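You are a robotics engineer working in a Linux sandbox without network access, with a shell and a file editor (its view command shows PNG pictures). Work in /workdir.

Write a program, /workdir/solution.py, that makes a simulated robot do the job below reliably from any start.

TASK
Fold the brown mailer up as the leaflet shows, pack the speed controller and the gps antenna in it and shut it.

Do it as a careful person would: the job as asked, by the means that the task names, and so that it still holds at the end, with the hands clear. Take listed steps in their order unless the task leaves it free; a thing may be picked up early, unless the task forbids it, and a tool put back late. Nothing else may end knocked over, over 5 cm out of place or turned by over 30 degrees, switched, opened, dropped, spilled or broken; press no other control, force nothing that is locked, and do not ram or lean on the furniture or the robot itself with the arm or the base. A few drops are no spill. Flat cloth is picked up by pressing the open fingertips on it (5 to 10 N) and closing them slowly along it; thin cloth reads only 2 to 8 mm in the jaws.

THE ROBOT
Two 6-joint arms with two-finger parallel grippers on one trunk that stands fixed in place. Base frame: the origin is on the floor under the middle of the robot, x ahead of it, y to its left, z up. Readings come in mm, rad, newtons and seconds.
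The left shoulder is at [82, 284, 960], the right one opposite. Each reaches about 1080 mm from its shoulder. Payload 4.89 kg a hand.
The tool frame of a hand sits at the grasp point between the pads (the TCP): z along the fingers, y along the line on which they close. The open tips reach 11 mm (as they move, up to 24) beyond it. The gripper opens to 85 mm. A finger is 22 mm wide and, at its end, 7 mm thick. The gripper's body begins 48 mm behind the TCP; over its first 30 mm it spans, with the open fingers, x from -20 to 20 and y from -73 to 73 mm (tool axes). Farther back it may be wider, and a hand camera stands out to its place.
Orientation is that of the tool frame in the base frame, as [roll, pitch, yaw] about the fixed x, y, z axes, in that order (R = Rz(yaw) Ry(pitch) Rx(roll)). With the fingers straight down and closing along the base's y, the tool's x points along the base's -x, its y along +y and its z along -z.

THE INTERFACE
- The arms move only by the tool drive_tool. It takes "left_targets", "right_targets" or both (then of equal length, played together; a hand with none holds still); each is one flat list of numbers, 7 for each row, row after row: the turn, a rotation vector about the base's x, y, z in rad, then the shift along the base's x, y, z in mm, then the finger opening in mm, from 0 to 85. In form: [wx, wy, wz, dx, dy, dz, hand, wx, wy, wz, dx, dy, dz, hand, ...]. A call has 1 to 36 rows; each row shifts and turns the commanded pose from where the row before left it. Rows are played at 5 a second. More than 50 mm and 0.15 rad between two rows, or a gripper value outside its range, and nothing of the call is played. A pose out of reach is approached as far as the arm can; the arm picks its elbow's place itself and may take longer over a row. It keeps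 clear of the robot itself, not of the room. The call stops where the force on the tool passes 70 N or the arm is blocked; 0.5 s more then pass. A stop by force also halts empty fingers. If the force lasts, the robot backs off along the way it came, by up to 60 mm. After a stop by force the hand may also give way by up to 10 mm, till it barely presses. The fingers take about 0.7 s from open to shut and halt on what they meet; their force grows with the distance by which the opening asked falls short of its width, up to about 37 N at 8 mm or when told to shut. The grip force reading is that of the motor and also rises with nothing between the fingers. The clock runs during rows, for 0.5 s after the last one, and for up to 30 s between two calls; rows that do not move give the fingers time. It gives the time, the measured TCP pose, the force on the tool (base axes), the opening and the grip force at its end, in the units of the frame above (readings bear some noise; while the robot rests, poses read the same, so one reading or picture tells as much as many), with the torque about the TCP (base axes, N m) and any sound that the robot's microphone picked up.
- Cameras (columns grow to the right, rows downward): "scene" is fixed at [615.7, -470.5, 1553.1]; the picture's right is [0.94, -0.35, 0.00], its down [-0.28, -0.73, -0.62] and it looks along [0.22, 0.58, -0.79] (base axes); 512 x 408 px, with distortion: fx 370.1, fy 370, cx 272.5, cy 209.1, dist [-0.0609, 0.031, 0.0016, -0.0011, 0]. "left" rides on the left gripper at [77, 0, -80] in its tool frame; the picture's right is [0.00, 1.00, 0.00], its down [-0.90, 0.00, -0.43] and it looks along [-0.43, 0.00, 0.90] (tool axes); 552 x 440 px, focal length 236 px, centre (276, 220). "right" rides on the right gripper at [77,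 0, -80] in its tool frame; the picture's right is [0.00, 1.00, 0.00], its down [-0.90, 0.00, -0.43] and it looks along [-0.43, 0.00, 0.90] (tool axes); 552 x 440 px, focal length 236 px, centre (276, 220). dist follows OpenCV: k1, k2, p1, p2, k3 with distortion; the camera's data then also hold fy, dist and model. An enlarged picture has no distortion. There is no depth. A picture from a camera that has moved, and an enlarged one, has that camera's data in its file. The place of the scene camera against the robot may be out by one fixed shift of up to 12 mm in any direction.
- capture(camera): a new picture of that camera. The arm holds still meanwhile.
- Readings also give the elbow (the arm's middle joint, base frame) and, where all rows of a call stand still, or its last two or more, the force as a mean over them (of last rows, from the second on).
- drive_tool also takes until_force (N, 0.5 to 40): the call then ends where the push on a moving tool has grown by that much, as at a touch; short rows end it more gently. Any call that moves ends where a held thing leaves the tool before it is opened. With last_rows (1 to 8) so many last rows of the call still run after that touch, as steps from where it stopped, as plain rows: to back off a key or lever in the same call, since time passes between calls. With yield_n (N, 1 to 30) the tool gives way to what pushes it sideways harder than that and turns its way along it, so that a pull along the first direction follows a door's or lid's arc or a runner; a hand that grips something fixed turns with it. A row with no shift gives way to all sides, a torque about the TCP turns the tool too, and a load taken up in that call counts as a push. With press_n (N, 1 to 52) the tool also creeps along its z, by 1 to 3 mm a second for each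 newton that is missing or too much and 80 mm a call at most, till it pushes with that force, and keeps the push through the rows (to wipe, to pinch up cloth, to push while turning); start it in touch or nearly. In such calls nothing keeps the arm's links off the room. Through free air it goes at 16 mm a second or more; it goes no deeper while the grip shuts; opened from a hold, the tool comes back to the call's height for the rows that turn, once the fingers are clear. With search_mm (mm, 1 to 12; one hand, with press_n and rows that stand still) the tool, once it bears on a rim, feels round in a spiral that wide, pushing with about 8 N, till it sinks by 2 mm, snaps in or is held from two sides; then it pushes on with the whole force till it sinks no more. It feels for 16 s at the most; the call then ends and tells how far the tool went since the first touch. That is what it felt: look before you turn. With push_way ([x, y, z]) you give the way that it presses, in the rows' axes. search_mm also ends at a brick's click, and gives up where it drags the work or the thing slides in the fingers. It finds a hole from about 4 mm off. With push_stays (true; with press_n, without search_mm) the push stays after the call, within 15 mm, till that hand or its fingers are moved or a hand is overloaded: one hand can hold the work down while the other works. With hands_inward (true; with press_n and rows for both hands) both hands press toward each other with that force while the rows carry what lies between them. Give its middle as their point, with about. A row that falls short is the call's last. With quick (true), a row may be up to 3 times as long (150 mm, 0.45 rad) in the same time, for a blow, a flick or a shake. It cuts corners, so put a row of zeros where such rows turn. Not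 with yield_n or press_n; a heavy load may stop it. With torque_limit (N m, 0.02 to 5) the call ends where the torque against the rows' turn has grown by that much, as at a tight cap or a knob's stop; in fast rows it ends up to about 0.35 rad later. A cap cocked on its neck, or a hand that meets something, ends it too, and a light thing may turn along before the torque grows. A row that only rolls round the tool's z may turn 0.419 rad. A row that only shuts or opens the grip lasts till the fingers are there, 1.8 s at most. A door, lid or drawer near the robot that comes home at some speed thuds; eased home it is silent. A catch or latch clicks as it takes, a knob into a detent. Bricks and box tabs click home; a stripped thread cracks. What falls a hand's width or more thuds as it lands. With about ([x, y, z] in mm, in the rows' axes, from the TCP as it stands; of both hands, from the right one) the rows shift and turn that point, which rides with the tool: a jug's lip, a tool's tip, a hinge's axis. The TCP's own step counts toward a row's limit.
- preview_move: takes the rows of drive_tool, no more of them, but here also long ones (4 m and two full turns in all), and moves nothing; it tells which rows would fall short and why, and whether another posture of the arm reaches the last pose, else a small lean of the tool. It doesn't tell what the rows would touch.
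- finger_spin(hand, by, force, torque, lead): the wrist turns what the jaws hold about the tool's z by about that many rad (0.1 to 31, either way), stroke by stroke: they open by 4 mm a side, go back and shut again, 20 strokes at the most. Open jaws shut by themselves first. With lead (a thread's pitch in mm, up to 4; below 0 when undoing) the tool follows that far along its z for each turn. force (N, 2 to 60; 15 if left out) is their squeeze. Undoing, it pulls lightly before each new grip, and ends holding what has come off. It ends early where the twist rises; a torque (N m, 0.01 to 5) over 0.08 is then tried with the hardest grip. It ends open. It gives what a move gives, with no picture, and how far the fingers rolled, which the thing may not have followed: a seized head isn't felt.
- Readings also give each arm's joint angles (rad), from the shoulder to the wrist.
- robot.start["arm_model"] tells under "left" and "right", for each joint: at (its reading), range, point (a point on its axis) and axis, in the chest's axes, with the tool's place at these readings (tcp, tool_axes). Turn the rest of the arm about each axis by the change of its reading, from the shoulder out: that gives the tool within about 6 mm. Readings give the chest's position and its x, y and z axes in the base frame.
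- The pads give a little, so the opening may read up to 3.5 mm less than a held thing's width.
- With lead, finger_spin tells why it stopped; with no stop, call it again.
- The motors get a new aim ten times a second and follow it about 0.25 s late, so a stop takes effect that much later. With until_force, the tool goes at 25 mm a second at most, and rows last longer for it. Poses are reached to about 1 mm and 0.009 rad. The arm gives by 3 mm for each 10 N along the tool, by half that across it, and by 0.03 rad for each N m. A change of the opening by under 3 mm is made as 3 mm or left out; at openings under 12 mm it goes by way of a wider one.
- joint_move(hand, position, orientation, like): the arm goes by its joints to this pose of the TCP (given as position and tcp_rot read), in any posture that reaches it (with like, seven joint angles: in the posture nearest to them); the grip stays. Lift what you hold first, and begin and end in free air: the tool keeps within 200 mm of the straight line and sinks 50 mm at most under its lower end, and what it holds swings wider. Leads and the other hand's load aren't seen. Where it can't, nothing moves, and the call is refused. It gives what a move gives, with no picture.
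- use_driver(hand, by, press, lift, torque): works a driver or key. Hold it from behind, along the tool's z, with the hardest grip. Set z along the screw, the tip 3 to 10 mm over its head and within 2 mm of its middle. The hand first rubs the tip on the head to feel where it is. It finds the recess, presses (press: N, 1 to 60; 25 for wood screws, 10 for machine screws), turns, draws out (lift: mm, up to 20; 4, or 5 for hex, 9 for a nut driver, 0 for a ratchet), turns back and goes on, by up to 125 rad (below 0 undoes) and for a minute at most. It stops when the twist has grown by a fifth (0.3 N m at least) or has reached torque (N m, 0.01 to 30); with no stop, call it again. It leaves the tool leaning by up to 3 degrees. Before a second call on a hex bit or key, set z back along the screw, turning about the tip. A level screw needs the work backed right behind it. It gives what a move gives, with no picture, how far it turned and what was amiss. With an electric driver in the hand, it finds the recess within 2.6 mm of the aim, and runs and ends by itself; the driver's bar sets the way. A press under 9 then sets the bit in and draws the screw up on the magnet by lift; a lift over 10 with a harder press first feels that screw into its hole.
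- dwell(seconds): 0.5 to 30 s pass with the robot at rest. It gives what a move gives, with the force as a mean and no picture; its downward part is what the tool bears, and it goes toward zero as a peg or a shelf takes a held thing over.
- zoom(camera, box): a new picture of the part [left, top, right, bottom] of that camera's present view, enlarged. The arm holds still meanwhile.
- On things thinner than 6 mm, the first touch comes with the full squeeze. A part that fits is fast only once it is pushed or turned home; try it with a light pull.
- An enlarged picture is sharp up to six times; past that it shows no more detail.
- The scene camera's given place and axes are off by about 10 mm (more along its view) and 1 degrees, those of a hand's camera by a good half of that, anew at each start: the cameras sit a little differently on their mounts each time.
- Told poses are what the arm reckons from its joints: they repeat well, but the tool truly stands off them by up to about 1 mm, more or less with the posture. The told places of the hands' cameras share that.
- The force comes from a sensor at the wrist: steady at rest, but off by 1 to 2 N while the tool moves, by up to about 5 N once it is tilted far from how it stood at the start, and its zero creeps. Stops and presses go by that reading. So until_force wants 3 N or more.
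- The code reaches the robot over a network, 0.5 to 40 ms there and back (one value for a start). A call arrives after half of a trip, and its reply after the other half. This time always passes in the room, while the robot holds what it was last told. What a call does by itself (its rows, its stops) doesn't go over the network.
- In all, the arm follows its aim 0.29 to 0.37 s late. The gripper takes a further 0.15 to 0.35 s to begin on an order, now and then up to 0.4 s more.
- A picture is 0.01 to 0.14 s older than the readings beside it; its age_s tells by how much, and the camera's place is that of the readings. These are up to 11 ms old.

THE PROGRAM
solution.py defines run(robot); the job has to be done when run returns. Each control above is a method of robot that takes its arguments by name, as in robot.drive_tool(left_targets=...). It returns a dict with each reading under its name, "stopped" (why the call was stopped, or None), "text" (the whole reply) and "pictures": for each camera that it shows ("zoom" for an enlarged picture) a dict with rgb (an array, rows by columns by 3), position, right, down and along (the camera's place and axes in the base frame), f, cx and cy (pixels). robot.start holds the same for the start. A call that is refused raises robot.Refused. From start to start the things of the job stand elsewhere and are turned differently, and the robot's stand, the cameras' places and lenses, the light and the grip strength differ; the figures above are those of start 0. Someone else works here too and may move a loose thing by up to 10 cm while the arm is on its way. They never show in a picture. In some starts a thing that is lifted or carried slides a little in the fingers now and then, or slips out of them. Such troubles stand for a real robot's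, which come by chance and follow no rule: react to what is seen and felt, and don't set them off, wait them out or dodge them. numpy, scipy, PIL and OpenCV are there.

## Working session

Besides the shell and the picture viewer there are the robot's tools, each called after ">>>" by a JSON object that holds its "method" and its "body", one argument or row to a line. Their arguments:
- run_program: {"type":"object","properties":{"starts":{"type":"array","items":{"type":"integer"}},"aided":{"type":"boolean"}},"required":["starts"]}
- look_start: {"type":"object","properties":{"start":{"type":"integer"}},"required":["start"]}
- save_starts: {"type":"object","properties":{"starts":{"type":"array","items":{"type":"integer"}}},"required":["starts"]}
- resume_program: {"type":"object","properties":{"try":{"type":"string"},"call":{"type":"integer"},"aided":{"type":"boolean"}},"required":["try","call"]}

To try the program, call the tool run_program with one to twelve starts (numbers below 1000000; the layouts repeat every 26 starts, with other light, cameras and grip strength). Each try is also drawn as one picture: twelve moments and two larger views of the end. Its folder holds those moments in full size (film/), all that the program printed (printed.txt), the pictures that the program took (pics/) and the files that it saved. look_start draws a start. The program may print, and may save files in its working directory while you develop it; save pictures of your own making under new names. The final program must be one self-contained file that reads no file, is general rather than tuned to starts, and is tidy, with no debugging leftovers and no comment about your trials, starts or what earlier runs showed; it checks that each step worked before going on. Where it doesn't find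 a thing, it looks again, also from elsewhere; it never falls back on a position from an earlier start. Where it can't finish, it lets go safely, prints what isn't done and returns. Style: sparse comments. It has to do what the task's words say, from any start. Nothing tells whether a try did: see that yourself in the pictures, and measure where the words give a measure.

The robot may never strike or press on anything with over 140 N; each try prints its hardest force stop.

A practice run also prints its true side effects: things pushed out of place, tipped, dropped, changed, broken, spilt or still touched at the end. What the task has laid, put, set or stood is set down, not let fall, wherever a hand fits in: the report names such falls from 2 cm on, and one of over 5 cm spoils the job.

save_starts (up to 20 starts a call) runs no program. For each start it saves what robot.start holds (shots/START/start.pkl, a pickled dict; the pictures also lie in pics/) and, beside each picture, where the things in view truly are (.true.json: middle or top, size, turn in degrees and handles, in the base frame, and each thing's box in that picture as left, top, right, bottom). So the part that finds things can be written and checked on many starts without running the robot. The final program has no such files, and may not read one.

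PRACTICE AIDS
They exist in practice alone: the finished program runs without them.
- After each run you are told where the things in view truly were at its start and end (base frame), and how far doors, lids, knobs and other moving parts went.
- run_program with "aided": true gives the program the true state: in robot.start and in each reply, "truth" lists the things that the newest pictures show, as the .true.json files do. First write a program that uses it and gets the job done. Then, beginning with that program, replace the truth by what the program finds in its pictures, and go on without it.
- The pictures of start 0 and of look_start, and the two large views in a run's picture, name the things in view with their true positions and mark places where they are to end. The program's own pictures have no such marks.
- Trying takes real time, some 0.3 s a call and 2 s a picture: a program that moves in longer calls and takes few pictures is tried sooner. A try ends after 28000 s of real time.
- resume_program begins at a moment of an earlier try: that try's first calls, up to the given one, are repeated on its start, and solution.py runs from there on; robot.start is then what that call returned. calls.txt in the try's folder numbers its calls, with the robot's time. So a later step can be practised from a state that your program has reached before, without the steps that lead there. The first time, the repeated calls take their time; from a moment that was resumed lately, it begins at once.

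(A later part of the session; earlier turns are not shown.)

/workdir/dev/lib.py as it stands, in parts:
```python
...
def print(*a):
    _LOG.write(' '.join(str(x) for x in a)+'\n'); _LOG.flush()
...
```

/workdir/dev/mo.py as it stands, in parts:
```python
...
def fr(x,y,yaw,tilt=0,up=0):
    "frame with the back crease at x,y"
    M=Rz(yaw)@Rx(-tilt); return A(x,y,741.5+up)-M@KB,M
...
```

```bash
mkdir -p /workdir/src && cd /workdir && cat > src/a_base.py <<'E'
"""Folds the mailer, packs the speed controller and the GPS antenna in it and shuts it.

Mailer frame: origin under the middle of the bottom panel, y toward the lid, z up; mm and degrees.
A pose is (TCP position, tool axes, finger opening); a frame is (origin, axes).
"""
import cv2
import numpy as np
from scipy.optimize import least_squares
from scipy.spatial.transform import Rotation

TABLE = 740.0
HANDS = {'left': 1, 'right': -1}
DOWN = np.diag([-1.0, 1.0, -1.0])
X, Y, Z = np.eye(3)


class Failed(Exception):
    pass


def vec(*v):
    return np.array(v, float)


def sin(deg):
    return np.sin(np.radians(deg))


def cos(deg):
    return np.cos(np.radians(deg))


def wrap(deg):
    return (deg + 180) % 360 - 180


def rot(axis, deg):
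    return Rotation.from_rotvec(np.radians(deg) * np.asarray(axis, float)).as_matrix()


def heading(v):
    return np.degrees(np.arctan2(v[1], v[0]))


def flat(x, y, yaw):
    return vec(x, y, TABLE), rot(Z, yaw)


def place(frame, pose):
    return (frame[0] + frame[1] @ pose[0], frame[1] @ pose[1], *pose[2:])


def relative(frame, pose):
    return (frame[1].T @ (pose[0] - frame[0]), frame[1].T @ pose[1], *pose[2:])


def shifted(pose, by):
    return (pose[0] + np.asarray(by, float), *pose[1:])


def swung(pose, point, axis, deg):
    turn = rot(axis, deg)
    return (point + turn @ (pose[0] - point), turn @ pose[1], *pose[2:])


# ---------------------------------------------------------------- the mailer's shape

CARD = 3.0
FRONT = vec(0, -51.5, 1.5)
BACK = vec(0, 51.5, 1.5)
MIDDLE = vec(0, 50, 0)


def make_panels():
    """name: (parent, point on the crease, its axis, outline in the flat blank)"""
    def both(half):
        return half + [(-x, y) for x, y in half[::-1]]

    panels = {
        'bottom': (None, None, None, both([(83.3, -51.5), (83.3, 51.5)])),
        'front': ('bottom', FRONT, -X, both([(80, -51.5), (80, -109.5)])),
        'back': ('bottom', BACK, X, both([(80, 51.5), (80, 110.4)])),
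        'lid': ('back', vec(0, 110.4, 1.5), X, both([(72, 110.4), (72, 210.2)])),
        'tuck': ('lid', vec(0, 210.2, 1.5), X, both([(67, 210.2), (67, 244), (62, 255), (51, 260)]))}
    ear = [(80, 54.5), (122, 54.5), (126, 58), (126, 92), (102, 107), (80, 108)]
    wing = [(72, 111), (80, 113), (97, 123), (110, 137), (120, 153), (120, 183), (72, 200)]
    for s in (1, -1):
        for name, parent, crease, outline in (
                ('front ear', 'front', 80, [(x, -y) for x, y in ear]),
                ('back ear', 'back', 80, ear),
                ('outer', 'bottom', 83.3, [(83.3, -52), (142.3, -52), (142.3, 52), (83.3, 52)]),
                ('top', ('outer', s), 142.3, [(142.3, -48), (149, -48), (149, 48), (142.3, 48)]),
                ('inner', ('top', s), 149, [(149, -48), (204, -45), (204, 45), (149, 48)]),
                ('wing', 'lid', 72, wing)):
            panels[name, s] = (parent, vec(s * crease, 0, 1.5), -s * Y, [(s * x, y) for x, y in outline])
    return panels


PANELS = make_panels()


def slabs(folds):
    """Corners of every panel, lower face then upper face, in the mailer frame."""
    frames, out = {None: (np.zeros(3), np.eye(3))}, {}
    for name, (parent, point, axis, outline) in PANELS.items():
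        frame = frames[None]
        if parent:
            frame = place(frames[parent], swung(frame, point, axis, folds.get(name, 0)))
        frames[name] = frame
        out[name] = np.array([(x, y, z) for z in (0, CARD) for x, y in outline]) @ frame[1].T + frame[0]
    return out
E
cat > src/b_see.py <<'E'


# ---------------------------------------------------------------- seeing

def sample(image, uv):
    uv = np.asarray(uv, np.float32)
    grid = uv.reshape(len(uv), -1, 2)
    return cv2.remap(image, grid[..., 0], grid[..., 1], cv2.INTER_LINEAR).reshape(uv.shape[:-1] + image.shape[2:])


class View:
    """A hand camera's picture. card is +1 on card, -1 on anything else and 0 where it can't be told."""

    def __init__(self, picture, hand, mount):
        self.hand, self.mount = hand, mount
        self.origin = np.array(picture['position'], float)
        self.axes = np.column_stack([picture[k] for k in ('right', 'down', 'along')]).astype(float)
        self.focal, self.centre = picture['f'], vec(picture['cx'], picture['cy'])
        rgb = cv2.GaussianBlur(np.asarray(picture['rgb'], np.float32), (0, 0), 0.6) + 1
        light = rgb.mean(2)
        pale = rgb[light > np.percentile(light, 55)]
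        for _ in range(3):
            white = np.median(pale, 0)
            tint = pale / white
            pale = pale[np.ptp(tint, axis=1) <= np.percentile(np.ptp(tint, axis=1), 70)]
        self.rgb = rgb / white
        r, g, b = np.moveaxis(self.rgb, 2, 0)
        self.light = (r + g + b) / 3
        self.warm = (r - b) / (r + b + 0.04)
        self.green = (g - np.maximum(r, b)) / (g + 0.1)
        dark = ((self.light < 0.3) & (cv2.blur(self.warm, (3, 3)) < 0.12)).astype(np.uint8)
        dark = cv2.dilate(cv2.morphologyEx(dark, cv2.MORPH_OPEN, np.ones((5, 5))), np.ones((7, 7)))
        self.card = (np.clip((self.warm - 0.14) / 0.12, -1, 1) * (1 - dark)).astype(np.float32)

    def pose(self, mount=None):
        mount = self.mount if mount is None else mount
        turn = Rotation.from_rotvec(np.radians(mount[3:])).as_matrix()
        return self.origin + self.axes @ mount[:3], self.axes @ turn

    def project(self, points, mount=None):
        origin, axes = self.pose(mount)
        q = (points - origin) @ axes
        return self.centre + self.focal * q[..., :2] / np.maximum(q[..., 2:], 5)

    def ground(self, uv, z):
        origin, axes = self.pose()
        ray = np.append((uv - self.centre) / self.focal, 1) @ axes.T
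        return origin + ray * (z - origin[2]) / ray[2]

    def silhouette(self, shape, frame, scale):
        image = np.zeros([round(n * scale) for n in self.card.shape], np.uint8)
        uv = (self.project(np.vstack(shape) @ frame[1].T + frame[0]) + 0.5) * scale - 0.5
        uv = np.clip(uv * 16, -2e5, 2e5).astype(np.int32)
        for corners in np.split(uv, np.cumsum([len(s) for s in shape])[:-1]):
            cv2.fillConvexPoly(image, cv2.convexHull(corners), 1, shift=4)
        return image

    def overlap(self, shape, frame, scale=0.25):
        if getattr(self, 'small', None) is None or self.small.shape[0] != round(len(self.card) * scale):
            self.small = cv2.resize(self.card, None, fx=scale, fy=scale, interpolation=cv2.INTER_AREA)
        return float((self.silhouette(shape, frame, scale) * self.small).sum()) / scale ** 2

    def outline(self, shape, frame, reach):
        """Model points on the silhouette, their normals, where card really ends, and whether it does."""
        points = rim_points(shape)
        uv = self.project(points @ frame[1].T + frame[0])
        keep = ((uv > 4) & (uv < vec(*self.card.shape[::-1]) - 5)).all(1)
        if keep.sum() < 5:
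            return points[:0], uv[:0], uv[:0], keep[:0]
        points, uv = points[keep], uv[keep]
        mask = self.silhouette(shape, frame, 3)
        depth = sample(cv2.distanceTransform(mask, cv2.DIST_L2, 3), uv * 3 + 1)
        soft = cv2.GaussianBlur(mask.astype(np.float32), (0, 0), 4)
        normal = np.column_stack([sample(soft, uv * 3 + 1 - d) - sample(soft, uv * 3 + 1 + d) for d in np.eye(2)])
        steep = np.linalg.norm(normal, axis=1)
        keep = (depth < 2.2) & (steep > 0.16)
        points, uv, normal = points[keep], uv[keep], normal[keep] / steep[keep, None]
        if len(points) == 0:
            return points, normal, uv, keep[:0]
        steps = np.arange(-reach - 2, reach + 2.1, 0.5)
        line = sample(self.card, uv[:, None] + steps[:, None] * normal[:, None])
        windows = np.lib.stride_tricks.sliding_window_view(line, 9, axis=1)
        drop = np.minimum(windows[..., :3].mean(2), -windows[..., 6:].mean(2))
        best = np.argmax(drop - 0.02 * np.abs(steps[4:-4]), axis=1)
        rows = np.arange(len(uv))
        offset = steps[4:-4][best] + 0.25 * windows[rows, best].sum(1)
        found = drop[rows, best] > 0.4
        keep = found | (np.abs(line).min(1, where=np.abs(steps) > 1.6, initial=1) > 0.02)
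        return points[keep], normal[keep], (uv + offset[:, None] * normal)[keep], found[keep]


def rim_points(shape):
    points = []
    for corners in shape:
        for face in np.split(corners, 2):
            for a, b in zip(face, np.roll(face, 1, 0)):
                n = max(1, round(np.linalg.norm(b - a) / 4))
                points.append(a + np.outer((np.arange(n) + 0.5) / n, b - a))
    return np.vstack(points)


def moved(frame, step, pivot=np.zeros(3)):
    """The frame slid over the table by step[:2] and turned by step[2] about its own point pivot."""
    return shifted(swung(frame, frame[0] + frame[1] @ pivot, Z, step[2]), (step[0], step[1], 0))


def climb(views, shape, frame, stride):
    """Slides and turns the frame till its silhouette covers the most card."""
    pivot = np.vstack(shape).mean(0)
    best = sum(v.overlap(shape, frame) for v in views)
    while stride > 2:
        tries = [moved(frame, sign * stride * d, pivot) for d in np.diag([1, 1, 0.5]) for sign in (1, -1)]
        scores = [sum(v.overlap(shape, f) for v in views) for f in tries]
        if max(scores) > best:
            best, frame = max(scores), tries[int(np.argmax(scores))]
        else:
            stride /= 2
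    return best, frame


def refine(views, shape, frame, mounts=None):
    """Fits the frame, and the cameras' mounts if given, to the card's edges.

    Returns the frame and the share of the visible outline that agrees with the pictures."""
    free = list(mounts or ())
    for reach in (10, 6, 3, 2):
        seen = [(v, *v.outline(shape, frame, reach)) for v in views]
        if sum(found.sum() for *_, found in seen) < 25:
            return frame, 0.0

        def misfit(p):
            origin, axes = moved(frame, p)
            mount = {h: p[3 + 6 * i:9 + 6 * i] for i, h in enumerate(free)}
            out = [((v.project(pts[ok] @ axes.T + origin, mount.get(v.hand)) - uv[ok]) * n[ok]).sum(1)
                   for v, pts, n, uv, ok in seen]
            return np.concatenate(out + [p[:3] * 0.02] + [m / vec(8, 8, 8, 1, 1, 1) for m in mount.values()])

        start = np.concatenate([np.zeros(3)] + [mounts[h] for h in free])
        fit = least_squares(misfit, start, loss='cauchy', f_scale=reach / 4, max_nfev=15)
        frame = moved(frame, fit.x)
        for i, h in enumerate(free):
            mounts[h][:] = fit.x[3 + 6 * i:9 + 6 * i]
    return frame, float((np.abs(fit.fun[:-len(start)]) < 1.5).sum() / sum(len(found) for *_, found in seen))


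def top_down(view, image, z, step):
    xs, ys = np.arange(450, 1200, step), np.arange(-640, 640, step)
    grid = np.stack([*np.meshgrid(xs, ys, indexing='ij'), np.full((len(xs), len(ys)), z)], -1)
    return sample(image, view.project(grid)), grid


def search_blank(views):
    shape = list(slabs({}).values())
    maps = [top_down(v, v.card, TABLE + CARD, 5) for v in views]
    solid = cv2.blur(sum(m for m, _ in maps).clip(-1, 1), (33, 33))
    solid[maps[0][1][..., 0] > 1020] = -1
    centre = maps[0][1][np.unravel_index(np.argmax(solid), solid.shape)] * (1, 1, 0) + TABLE * Z
    tries = [climb(views, shape, (centre - rot(Z, yaw) @ MIDDLE, rot(Z, yaw)), 24) for yaw in range(0, 360, 20)]
    return max(tries, key=lambda t: t[0])[1]
E
cat > tmp/v.py <<'E'
import sys,glob,json,pickle,time,os
os.chdir('/workdir')
exec(''.join(open(f).read() for f in ('src/a_base.py','src/b_see.py')))
np.set_printoptions(precision=1,suppress=True,linewidth=160)
from PIL import Image
def load(f,mount=None):
    c=json.load(open(f[:-4]+'.json')); c['rgb']=np.array(Image.open(f).convert('RGB'))
    v=View(c,'left' if 'left' in f.split('/')[-1] else 'right',np.zeros(6) if mount is None else mount); v.raw=c['rgb']; return v
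def show(fr): return np.r_[fr[0][:2],heading(fr[1][:,0])]
def overlay(v,shape,fr,k=2):
    im=cv2.resize(v.raw,None,fx=k,fy=k,interpolation=cv2.INTER_CUBIC)
    P,n,uv,ok=v.outline(shape,fr,2); m=v.project(P@fr[1].T+fr[0])
    for a,o in zip(m,ok): cv2.circle(im,tuple(int(x) for x in ((a+.5)*k-.5).round()),1,(0,255,0) if o else (255,0,0),-1)
    return im
def save(ims,n=2,f='tmp/m.png'):
    while len(ims)%n: ims.append(ims[0]*0)
    Image.fromarray(np.vstack([np.hstack(ims[i:i+n]) for i in range(0,len(ims),n)])).save(f)
def truth(n):
    T=json.load(open(glob.glob(f'shots/{n}/pics/*scene.true.json')[0])); T=T if isinstance(T,list) else T.get('things',T)
    return {t['name']:np.r_[(t.get('centre') or t.get('middle'))[:2],t.get('yaw',0)] for t in T if t.get('centre') or t.get('middle')}
E
python3 - <<'E'
exec(open('/workdir/tmp/v.py').read())
shape=list(slabs({}).values())
for n in (0,1,3,4,6,10,12,16,18,19,24,25):
    v=load(f'runs/033_start{n}/pics/002_left.png'); t=time.time()
    f=search_blank([v]); g,q=refine([v],shape,f)
    print(n,show(f)-truth(n)['brown mailer'],show(g)-truth(n)['brown mailer'],round(q,2),round(time.time()-t,1))
for n in (24,16):
    M={h:np.zeros(6) for h in HANDS}
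    V=[load(f,M['left' if 'left' in f else 'right']) for f in sorted(glob.glob(f'runs/034_start{n}/pics/*.png'))[3:]]
    f=search_blank(V[:2]); t=time.time()
    g,q=refine(V[2:],shape,f,M); print(n,show(g),truth(n)['brown mailer'],q,M,time.time()-t)
    for v in V: h,q=refine([v],shape,g); print('  ',v.hand,show(h)-show(g),round(q,2))
save([overlay(V[3],shape,g)[100:800,150:950],overlay(V[7],shape,g)[100:800,150:950]])
E
```

```text
0 [ -2.7 -11.2   1.5] [-3.1 -7.7  0.6] 0.45 0.2
1 [ 2.8 11.4 -0. ] [1.1 9.6 0. ] 0.48 0.2
3 [-12.1  -6.8  -1. ] [-10.8  -1.2  -0.8] 0.92 0.2
4 [-1.8  6.3  1. ] [0.  7.9 1.4] 0.56 0.2
6 [  5.7 -10.    2.5] [ 5.6 -5.2  0.6] 0.58 0.2
10 [-0.8 -6.6 -0. ] [-2.4 -4.1 -0.6] 0.57 0.2
12 [1.  3.3 0.5] [-2.7  4.7  0.4] 0.69 0.2
16 [ 2.6 -9.5  1. ] [ 2.7 -6.   0.6] 0.7 0.2
18 [3.9 3.8 2. ] [4.2 8.1 1. ] 0.47 0.2
19 [-2.  -7.8  0.5] [-2.7 -4.8 -0.1] 0.85 0.2
24 [11.  -1.2  0. ] [ 6.6  3.5 -1.4] 0.59 0.2
25 [-2.3  4.5 -2. ] [ 1.6  4.9 -1.4] 0.76 0.2
24 [767.9  88.9 -32.6] [768.  89. -33.] 0.8384146341463414 {'left': array([-8.6,  3.4,  5.8,  0.3, -0. , -0.7]), 'right': array([-2.8, -0.2,  0.2, -0.5, -0.1, -0.4])} 0.6656656265258789
   left [ 1.1 -0.  -0.4] 0.84
   right [-1.3  4.8  0.3] 0.83
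   left [ 0.3 -0.7  0. ] 0.82
   left [-0.3 -0.1 -0. ] 0.84
   left [-0.2  0.  -0. ] 0.89
   right [0.3 0.  0.1] 0.87
   right [-0.8  0.5  0. ] 0.82
   right [0.3 0.4 0.1] 0.83
16 [ 842.9 -168.6   61.7] [ 845. -169.   62.] 0.7784561709550807 {'left': array([ 4.5, -3.4, -9.1, -0.1, -1.2,  0.3]), 'right': array([  0.1,   8.2, -18.9,  -1.2,  -0.9,   0.6])} 0.6298868656158447
   left [-5.3 -5.2  0.4] 0.83
   right [ 2.2 -0.5 -0.1] 0.85
   left [-0.2 -0.2 -0. ] 0.75
   left [0.2 0.2 0.2] 0.8
   left [-0.1 -0.3 -0.1] 0.85
   right [0.3 0.2 0.1] 0.82
   right [-0.4  0.1 -0. ] 0.68
   right [ 0.  0. -0.] 0.75
```

View /workdir/tmp/m.png

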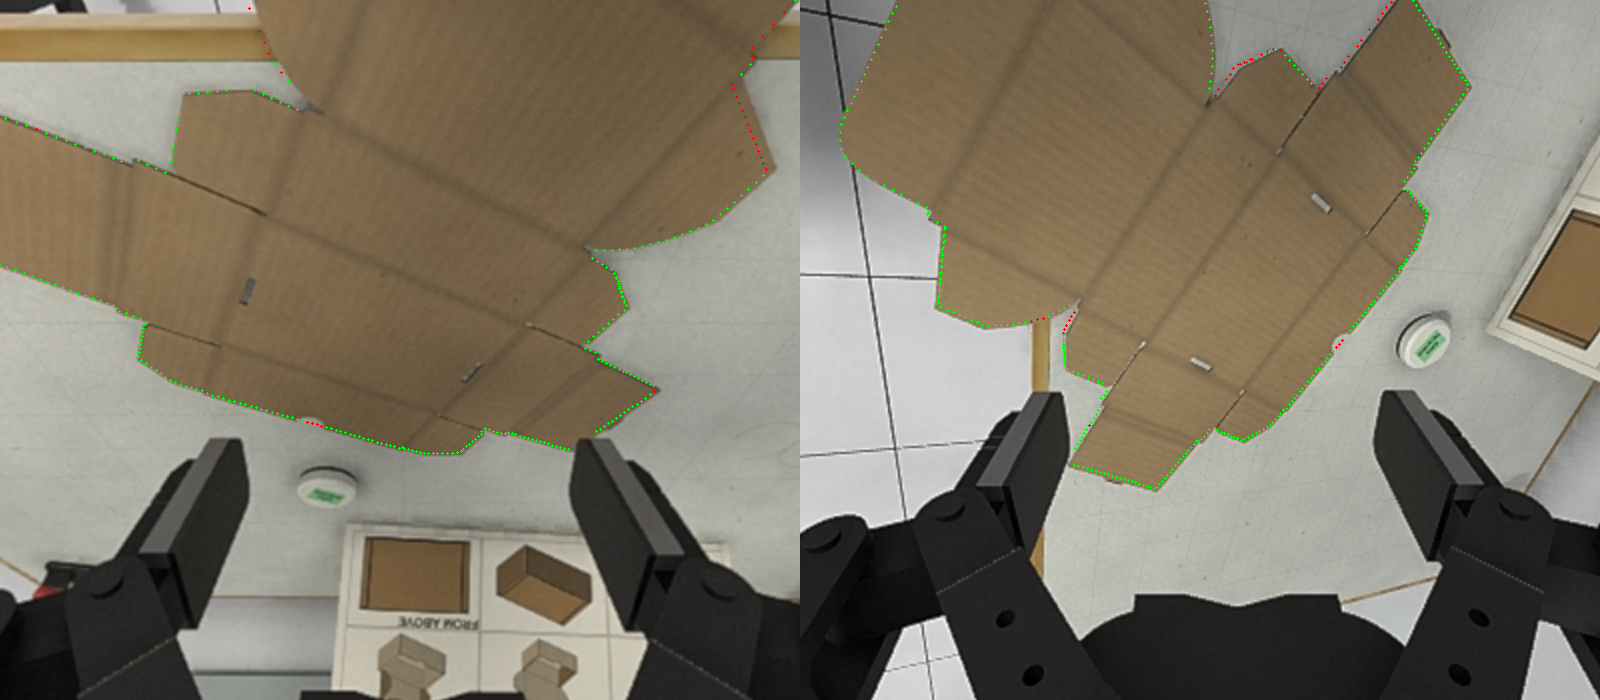

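```bash
cd /workdir && cat > tmp/cal.py <<'E'
exec(open('/workdir/tmp/v.py').read())
shape=list(slabs({}).values())
def proj(v,P,m):
    o,ax=v.pose(m[:6]); q=(P-o)@ax; xy=q[...,:2]/q[...,2:]
    return v.centre+v.focal*(1+m[6]/100)*xy*(1+m[7]/100*(xy**2).sum(-1,keepdims=True))
View.project=lambda v,P,mount=None: proj(v,P,np.r_[v.mount[:6],v.ext] if mount is None or len(mount)==6 else mount)
acc=[]
for n in (24,16):
  for mode in (0,1,2):
    M={h:np.zeros(6) for h in HANDS}; Ex={h:np.zeros(2) for h in HANDS}
    V=[load(f,M['left' if 'left' in f else 'right']) for f in sorted(glob.glob(f'runs/034_start{n}/pics/*.png'))[3:]]
    for v in V: v.ext=Ex[v.hand]
    fr=flat(*truth(n)['brown mailer'])
    for reach in (12,8,5,3,2,2):
        seen=[(v,*v.outline(shape,fr,reach)) for v in V]
        def mis(p):
            o,ax=moved(fr,p); m={'left':p[3:11],'right':p[11:]}
            return np.concatenate([((proj(v,P[ok]@ax.T+o,m[v.hand])-uv[ok])*nn[ok]).sum(1) for v,P,nn,uv,ok in seen]+[x/vec(8,8,8,1,1,1,2 if mode else 1e-3,2 if mode>1 else 1e-3) for x in m.values()])
        r=least_squares(mis,np.r_[0,0,0,M['left'],Ex['left'],M['right'],Ex['right']],loss='cauchy',f_scale=reach/4)
        fr=moved(fr,r.x); M['left'][:]=r.x[3:9]; Ex['left'][:]=r.x[9:11]; M['right'][:]=r.x[11:17]; Ex['right'][:]=r.x[17:]
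    print(n,mode,show(fr),r.x[3:11],r.x[11:],'med',np.median(np.abs(r.fun)).round(3),len(r.fun))
    if mode==1:
        xs,ys=np.meshgrid(np.arange(-215,215,1/3),np.arange(270,-120,-1/3)); G=np.stack([xs,ys,0*xs+3],-1)@fr[1].T+fr[0]
        for v in V[2:]:
            uv=v.project(G); w=(np.abs(sample(v.card,uv))>0)*1./np.linalg.norm(G-v.origin,axis=-1)**4
            acc.append((sample(v.rgb,uv)*w[...,None],w))
num=sum(a for a,w in acc); den=sum(w for a,w in acc); num=num+num[:,::-1]; den=den+den[:,::-1]
im=np.clip(num/den[...,None]*200,0,255).astype(np.uint8).copy()
for P in slabs({}).values():
    cv2.polylines(im,[np.round(np.c_[(P[:len(P)//2,0]+215)*3-.5,(270-P[:len(P)//2,1])*3]*16).astype(np.int32)],True,(255,0,0),1,cv2.LINE_AA,4)
for x in range(0,215,20): cv2.putText(im,str(x),(645+x*3,1160),0,.4,(0,0,255)); cv2.line(im,(645+x*3,1140),(645+x*3,1165),(0,0,255))
for y in range(-100,270,20): cv2.putText(im,str(y),(1250,(270-y)*3),0,.4,(0,0,255)); cv2.line(im,(1240,(270-y)*3),(1290,(270-y)*3),(0,0,255))
Image.fromarray(im[:,600:]).save('tmp/m.png')
E
python3 tmp/cal.py
```

```text
24 0 [767.6  89.2 -32.9] [-8.2  3.4  5.8  0.3 -0.2 -0.4 -0.   0. ] [-2.4  0.3  0.3 -0.4 -0.2 -0.1 -0.   0. ] med 0.495 3238
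24 1 [767.7  89.2 -32.9] [-8.2  3.6  6.6  0.3 -0.2 -0.4 -0.3  0. ] [-2.8  1.4  3.1 -0.2 -0.1 -0.1 -1.   0. ] med 0.486 3233
24 2 [767.7  89.2 -32.9] [-8.3  3.7  6.1  0.3 -0.2 -0.4 -0.3  0.4] [-2.9  1.2  2.7 -0.2 -0.1 -0.1 -1.   0.3] med 0.488 3241
16 0 [ 843.2 -168.5   62.3] [ 1.8 -2.7 -9.  -0.  -0.7 -0.1 -0.   0. ] [  0.2   7.  -19.3  -1.4  -0.7  -0.   -0.    0. ] med 0.51 2775
16 1 [ 843.6 -168.5   62.3] [ 2.2 -0.5 -3.5  0.4 -0.7 -0.1 -1.7  0. ] [ -0.2   8.5 -15.2  -1.2  -0.7   0.   -1.3   0. ] med 0.505 2741
16 2 [ 843.8 -168.6   62.3] [ 1.8 -0.4 -3.5  0.4 -0.7 -0.2 -2.   0.5] [ -1.9   9.3 -19.   -1.   -0.5   0.   -0.8   1.7] med 0.498 2812
```

View /workdir/tmp/m.png

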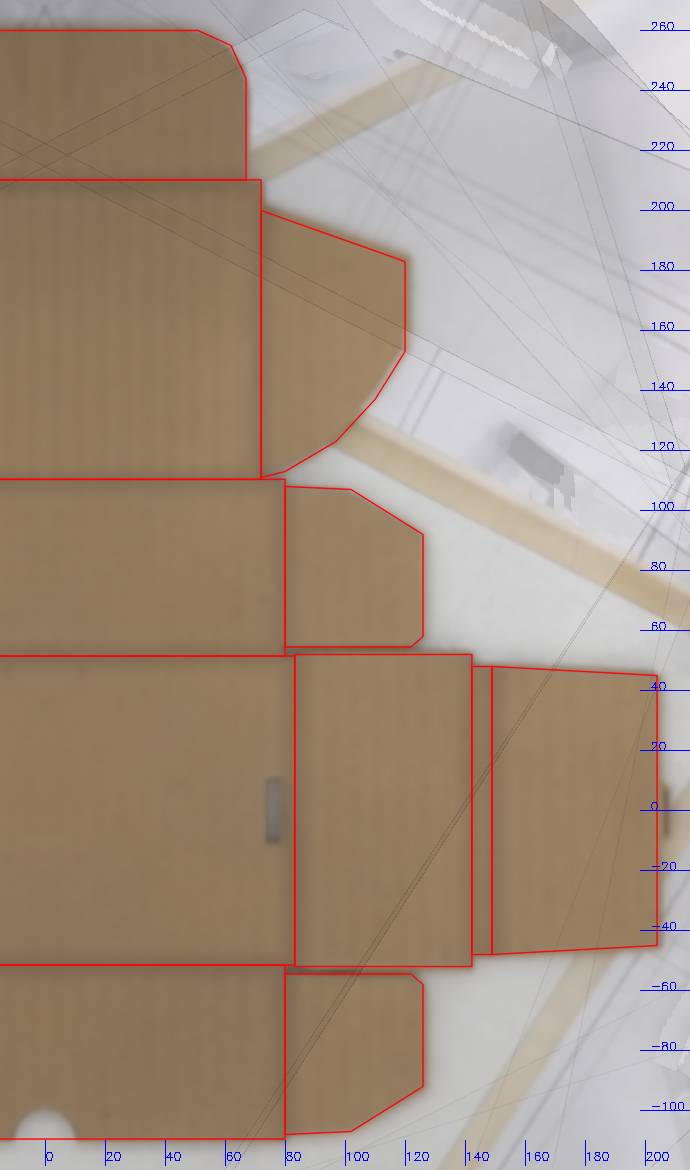

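```bash
cd /workdir && sed -i 's/wing = \[(72, 111), (80, 113), (97, 123), (110, 137), (120, 153), (120, 183), (72, 200)\]/wing = [(72, 111), (80, 113), (97, 123), (110, 137), (121, 154), (121, 184.5), (72, 201.5)]/' src/a_base.py && cat > tmp/cal2.py <<'E'
exec(open('/workdir/tmp/v.py').read())
shape=list(slabs({}).values()); rows=[]
for n in (24,16):
    M={h:np.zeros(6) for h in HANDS}
    V=[load(f,M['left' if 'left' in f else 'right']) for f in sorted(glob.glob(f'runs/034_start{n}/pics/*.png'))[3:]]
    fr=flat(*truth(n)['brown mailer'])
    for _ in range(2): fr,q=refine(V,shape,fr,M)
    print(show(fr),q,M)
    for v in V:
        P,nn,uv,ok=v.outline(shape,fr,3); P,nn,uv=P[ok],nn[ok],uv[ok]; W=P@fr[1].T+fr[0]
        r=((uv-v.project(W))*nn).sum(1); o,ax=v.pose(); sc=((W-o)@ax[:,2])/v.focal
        A=np.c_[np.ones(len(r)),nn,P[:,2]==0]; print(v.hand,np.linalg.lstsq(A,r,rcond=None)[0].round(2).tolist(),np.std(r).round(2),len(r))
        rows.append(np.c_[np.abs(P[:,0]),P[:,1:],r,r*sc])
R=np.vstack(rows)
for name,(par,pt,ax,ol) in PANELS.items():
    if isinstance(name,tuple) and name[1]<0: continue
    for a,b in zip(ol,ol[1:]+ol[:1]):
        a,b=vec(*a),vec(*b)
        if max(a[0],b[0])<=0: continue
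        t=((R[:,:2]-a)@(b-a)/((b-a)@(b-a))); k=(np.linalg.norm(a+t[:,None]*(b-a)-R[:,:2],axis=1)<.01)&(t>0)&(t<1)
        if k.sum()>15: print(name,a,b,k.sum(),np.median(R[k,4]).round(2),np.median(R[k&(t<.5),4]).round(1),np.median(R[k&(t>.5),4]).round(1))
E
python3 tmp/cal2.py 2>/dev/null
```

```text
[767.5  89.1 -32.9] 0.8113045960605195 {'left': array([-8.2,  3.1,  5.4,  0.2, -0.2, -0.4]), 'right': array([-2.8,  0.4,  0.1, -0.4, -0.1, -0.1])}
left [-0.32, 0.09, 0.23, -0.46] 0.78 436
right [-0.69, -0.44, 0.61, -0.55] 0.97 399
left [-0.49, 0.21, 0.29, -0.63] 0.7 417
left [-0.2, -0.13, 0.12, -0.3] 0.64 317
left [-0.09, 0.01, -0.19, -0.41] 0.69 462
right [-0.1, -0.33, 0.01, -0.43] 0.83 454
right [0.03, 0.32, -0.08, -0.61] 0.8 330
right [0.05, 0.22, -0.79, -1.06] 0.98 437
[ 843.6 -168.7   62.3] 0.7973640856672158 {'left': array([ 1.3, -2.7, -9.7, -0. , -0.7, -0. ]), 'right': array([ -1.3,   7.4, -20.1,  -1.3,  -0.6,   0.1])}
left [-0.66, -0.55, 0.96, -0.53] 1.03 320
right [-0.32, -0.23, -0.03, -0.11] 0.71 413
left [0.01, -0.11, -0.01, -1.39] 1.02 411
left [0.59, 0.42, -1.04, -2.53] 1.08 296
left [-0.19, 0.11, -0.14, -0.73] 0.72 411
right [-0.19, -0.01, -0.07, -0.57] 0.66 387
right [0.48, 0.22, -0.9, -2.28] 1.11 265
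right [0.23, -0.03, -0.16, -1.64] 1.11 408
front [  80.  -109.5] [ -80.  -109.5] 639 -0.03 -0.0 nan
lid [ 72.  110.4] [ 72.  210.2] 61 -0.6 nan -0.6
lid [ 72.  210.2] [-72.  210.2] 24 -1.2 -1.2 nan
tuck [ 67.  210.2] [ 67. 244.] 212 -1.24 -1.2 -1.3
tuck [ 67. 244.] [ 62. 255.] 93 -1.03 -1.2 -1.0
tuck [ 62. 255.] [ 51. 260.] 77 -0.45 -0.9 0.1
tuck [ 51. 260.] [-51. 260.] 375 0.6 0.6 nan
('front ear', 1) [126. -58.] [126. -92.] 243 -0.12 -0.1 -0.1
('front ear', 1) [126. -92.] [ 102. -107.] 198 -0.52 -0.1 -0.7
('front ear', 1) [ 102. -107.] [  80. -108.] 188 -0.66 -0.8 -0.6
('back ear', 1) [126.  58.] [126.  92.] 305 0.01 -0.0 0.0
('back ear', 1) [126.  92.] [102. 107.] 306 -1.1 -0.8 -1.4
('back ear', 1) [102. 107.] [ 80. 108.] 210 -1.54 -1.6 -1.3
('outer', 1) [ 83.3 -52. ] [142.3 -52. ] 134 -0.14 nan -0.1
('outer', 1) [142.3 -52. ] [142.3  52. ] 47 -0.49 -0.4 -0.7
('outer', 1) [142.3  52. ] [83.3 52. ] 149 -0.87 -0.9 nan
('top', 1) [142.3 -48. ] [149. -48.] 50 -0.6 -0.2 -0.6
('top', 1) [149.  48.] [142.3  48. ] 51 -1.01 -1.2 -0.5
('inner', 1) [149. -48.] [204. -45.] 428 -0.17 -0.4 -0.1
('inner', 1) [204. -45.] [204.  45.] 555 0.77 0.8 0.7
('inner', 1) [204.  45.] [149.  48.] 516 -1.23 -1.3 -1.2
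('wing', 1) [ 80. 113.] [ 97. 123.] 166 -1.94 -2.1 -1.9
('wing', 1) [ 97. 123.] [110. 137.] 161 -2.14 -2.3 -2.0
('wing', 1) [110. 137.] [121. 154.] 192 -1.65 -1.8 -1.5
('wing', 1) [121. 154.] [121.  184.5] 301 -0.38 -0.4 -0.4
('wing', 1) [121.  184.5] [ 72.  201.5] 446 0.1 -0.0 0.2
```

```bash
cd /workdir && python3 - <<'E'
s=open('src/b_see.py').read()
old=s[s.index("        steps = np.arange(-reach - 2"):s.index("        found = drop[rows, best]")]
new='''        steps = np.arange(-reach - 3, reach + 3.1, 0.5)
        across = uv[:, None] + steps[:, None] * normal[:, None]
        line = sample(self.card, across)
        windows = np.lib.stride_tricks.sliding_window_view(line, 13, axis=1)
        drop = np.minimum(windows[..., :3].mean(2), -windows[..., -3:].mean(2))
        rise = np.gradient(sample(self.rgb, across)[..., 2], axis=1).clip(1e-3)
        best = np.argmax(np.minimum(drop, 0.5) + 2 * rise[:, 6:-6] - 0.01 * np.abs(steps[6:-6]), axis=1)
        rows = np.arange(len(uv))
        weight = rise ** 3 * (np.abs(steps - steps[6:-6][best, None]) < 1.6)
        offset = weight @ steps / weight.sum(1)
'''
s=s.replace(old,new); open('src/b_see.py','w').write(s)
E
python3 tmp/cal2.py 2>/dev/null
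```

```text
[768.2  89.4 -32.9] 0.9143346659051971 {'left': array([-8.6,  3.7,  8.4,  0.4, -0. , -0.4]), 'right': array([-3.5, -0.3,  3.5, -0.4, -0. , -0. ])}
left [0.27, -0.12, -0.37, -0.17] 0.5 427
right [0.44, -0.08, -0.44, -0.38] 0.56 403
left [-0.25, 0.05, 0.62, 0.16] 0.69 409
left [-0.27, -0.26, 0.24, 0.35] 0.53 322
left [0.24, 0.29, -0.23, -0.06] 0.57 466
right [0.06, -0.12, 0.31, -0.02] 0.63 468
right [-0.22, 0.08, 0.25, 0.38] 0.46 339
right [0.22, 0.0, -0.27, -0.21] 0.5 456
[ 844.  -168.7   62.5] 0.8953906505393919 {'left': array([-0.3, -2.5, -5.9,  0.1, -0.4, -0.2]), 'right': array([ -4.3,   8.2, -15.8,  -1.1,  -0.1,   0. ])}
left [0.41, 0.14, -0.82, -0.34] 0.62 314
right [0.24, 0.27, -0.65, 0.1] 0.67 382
left [0.09, -0.13, 0.29, -0.14] 0.59 406
left [0.02, -0.04, -0.23, -0.12] 0.66 290
left [0.1, 0.01, 0.13, -0.11] 0.47 410
right [-0.06, -0.18, 0.28, -0.02] 0.54 380
right [-0.12, -0.14, -0.06, -0.5] 0.55 238
right [0.08, 0.08, 0.15, -0.14] 0.56 386
front [ 80.  -51.5] [  80.  -109.5] 17 0.74 0.8 0.7
front [  80.  -109.5] [ -80.  -109.5] 625 0.08 0.1 nan
lid [ 72.  110.4] [ 72.  210.2] 57 -0.04 nan -0.0
lid [ 72.  210.2] [-72.  210.2] 24 -1.18 -1.2 nan
tuck [ 67.  210.2] [ 67. 244.] 213 -0.16 -0.1 -0.2
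tuck [ 67. 244.] [ 62. 255.] 90 -0.69 -0.6 -1.2
tuck [ 62. 255.] [ 51. 260.] 78 -0.33 -1.0 0.0
tuck [ 51. 260.] [-51. 260.] 370 0.83 0.8 nan
('front ear', 1) [126. -58.] [126. -92.] 242 0.26 0.3 0.2
('front ear', 1) [126. -92.] [ 102. -107.] 198 -0.24 0.0 -0.5
('front ear', 1) [ 102. -107.] [  80. -108.] 187 -0.53 -0.6 -0.5
('back ear', 1) [122.   54.5] [126.  58.] 19 -0.01 nan nan
('back ear', 1) [126.  58.] [126.  92.] 310 0.24 0.3 0.2
('back ear', 1) [126.  92.] [102. 107.] 295 -0.54 -0.2 -0.7
('back ear', 1) [102. 107.] [ 80. 108.] 202 -0.79 -0.9 -0.6
('outer', 1) [ 83.3 -52. ] [142.3 -52. ] 134 0.45 nan 0.4
('outer', 1) [142.3 -52. ] [142.3  52. ] 48 -0.08 -0.3 -0.0
('outer', 1) [142.3  52. ] [83.3 52. ] 137 0.26 0.3 nan
('top', 1) [142.3 -48. ] [149. -48.] 50 0.33 0.3 0.3
('top', 1) [149.  48.] [142.3  48. ] 48 0.16 0.0 0.2
('inner', 1) [149. -48.] [204. -45.] 434 0.39 0.4 0.4
('inner', 1) [204. -45.] [204.  45.] 559 0.78 0.8 0.8
('inner', 1) [204.  45.] [149.  48.] 473 0.15 0.2 0.1
('wing', 1) [ 80. 113.] [ 97. 123.] 167 0.12 -0.1 0.1
('wing', 1) [ 97. 123.] [110. 137.] 163 -0.23 -0.2 -0.3
('wing', 1) [110. 137.] [121. 154.] 188 -0.18 -0.3 -0.1
('wing', 1) [121. 154.] [121.  184.5] 297 -0.01 0.0 -0.0
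('wing', 1) [121.  184.5] [ 72.  201.5] 451 0.23 0.1 0.4
```

```bash
cd /workdir && python3 - <<'E'
s=open('src/a_base.py').read()
s=s.replace("(67, 244), (62, 255), (51, 260)]","(67, 244), (61.5, 254.5), (50, 260.7)]").replace("(126, 92), (102, 107), (80, 108)]","(126, 92), (102, 106.3), (80, 107.4)]").replace("(204, -45), (204, 45)","(204.6, -45), (204.6, 45)")
open('src/a_base.py','w').write(s)
E
cat > tmp/cal3.py <<'E'
exec(open('/workdir/tmp/v.py').read())
shape=list(slabs({}).values())
def proj(v,P,m):
    o,ax=v.pose(m[:6]); q=(P-o)@ax; xy=q[...,:2]/q[...,2:]
    return v.centre+v.focal*(1+m[6]/100)*xy*(1+m[7]/100*(xy**2).sum(-1,keepdims=True))
for n in (24,16):
    M={h:np.zeros(6) for h in HANDS}
    V=[load(f,M['left' if 'left' in f else 'right']) for f in sorted(glob.glob(f'runs/034_start{n}/pics/*.png'))[3:]]
    fr=flat(*truth(n)['brown mailer'])
    for _ in range(2): fr,q=refine(V,shape,fr,M)
    seen=[(v,*v.outline(shape,fr,3)) for v in V]
    for sf,sk,sz in ((1e-3,1e-3,1e-3),(3,1e-3,1e-3),(1e-3,1e-3,5),(3,3,1e-3),(3,3,5)):
        def mis(p):
            o,ax=moved(fr,p); m={'left':p[3:11],'right':p[11:19]}; o=o+Z*p[19]
            return np.concatenate([((proj(v,P[ok]@ax.T+o,m[v.hand])-uv[ok])*nn[ok]).sum(1) for v,P,nn,uv,ok in seen]+[x/vec(8,8,8,1,1,1,sf,sk) for x in m.values()]+[p[19:]/sz])
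        r=least_squares(mis,np.r_[0,0,0,M['left'],0,0,M['right'],0,0,0],loss='cauchy',f_scale=.5)
        print(n,show(moved(fr,r.x)),r.x[3:11],r.x[11:19],r.x[19:],'med',np.median(np.abs(r.fun)).round(3))
E
python3 tmp/cal3.py
```

```text
24 [768.1  89.3 -32.9] [-8.8  3.8  8.4  0.4 -0.  -0.4  0.  -0. ] [-3.7 -0.2  3.4 -0.4 -0.  -0.   0.  -0. ] [0.] med 0.256
24 [768.   89.3 -32.9] [-8.7  3.5  7.7  0.4 -0.  -0.4  0.3 -0. ] [-3.5 -0.8  1.7 -0.5 -0.1 -0.   0.6 -0. ] [0.] med 0.242
24 [767.8  89.3 -32.9] [-8.7  4.2  7.6  0.4 -0.  -0.4  0.  -0. ] [-3.7  0.2  2.6 -0.4 -0.  -0.   0.  -0. ] [0.8] med 0.256
24 [768.   89.3 -32.9] [-8.7  3.4  8.1  0.4 -0.  -0.4  0.2 -0.3] [-3.4 -0.7  1.9 -0.5 -0.1 -0.   0.6 -0.2] [0.] med 0.246
24 [767.9  89.3 -32.9] [-8.7  3.6  7.8  0.4 -0.  -0.4  0.2 -0.3] [-3.5 -0.6  1.7 -0.5 -0.1 -0.   0.6 -0.2] [0.3] med 0.244
16 [ 844.1 -168.8   62.5] [-0.6 -2.3 -6.   0.2 -0.4 -0.2  0.  -0. ] [ -4.4   8.5 -16.   -1.   -0.1   0.    0.   -0. ] [0.] med 0.242
16 [ 844.  -168.8   62.5] [-0.6 -2.5 -6.7  0.1 -0.4 -0.2  0.2 -0. ] [ -4.5   8.1 -17.9  -1.1  -0.1   0.    0.6  -0. ] [0.] med 0.234
16 [ 844.  -168.8   62.5] [-0.6 -2.3 -6.1  0.2 -0.4 -0.2  0.  -0. ] [ -4.4   8.5 -16.1  -1.   -0.1   0.    0.   -0. ] [0.1] med 0.243
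16 [ 844.  -168.7   62.5] [-0.6 -2.4 -6.1  0.1 -0.4 -0.2  0.3 -0.6] [ -4.4   7.9 -15.9  -1.1  -0.1   0.1   0.3  -0.7] [0.] med 0.227
16 [ 844.  -168.7   62.5] [-0.6 -2.3 -6.2  0.1 -0.4 -0.2  0.3 -0.6] [ -4.4   7.9 -16.   -1.1  -0.1   0.1   0.3  -0.7] [0.1] med 0.228
```

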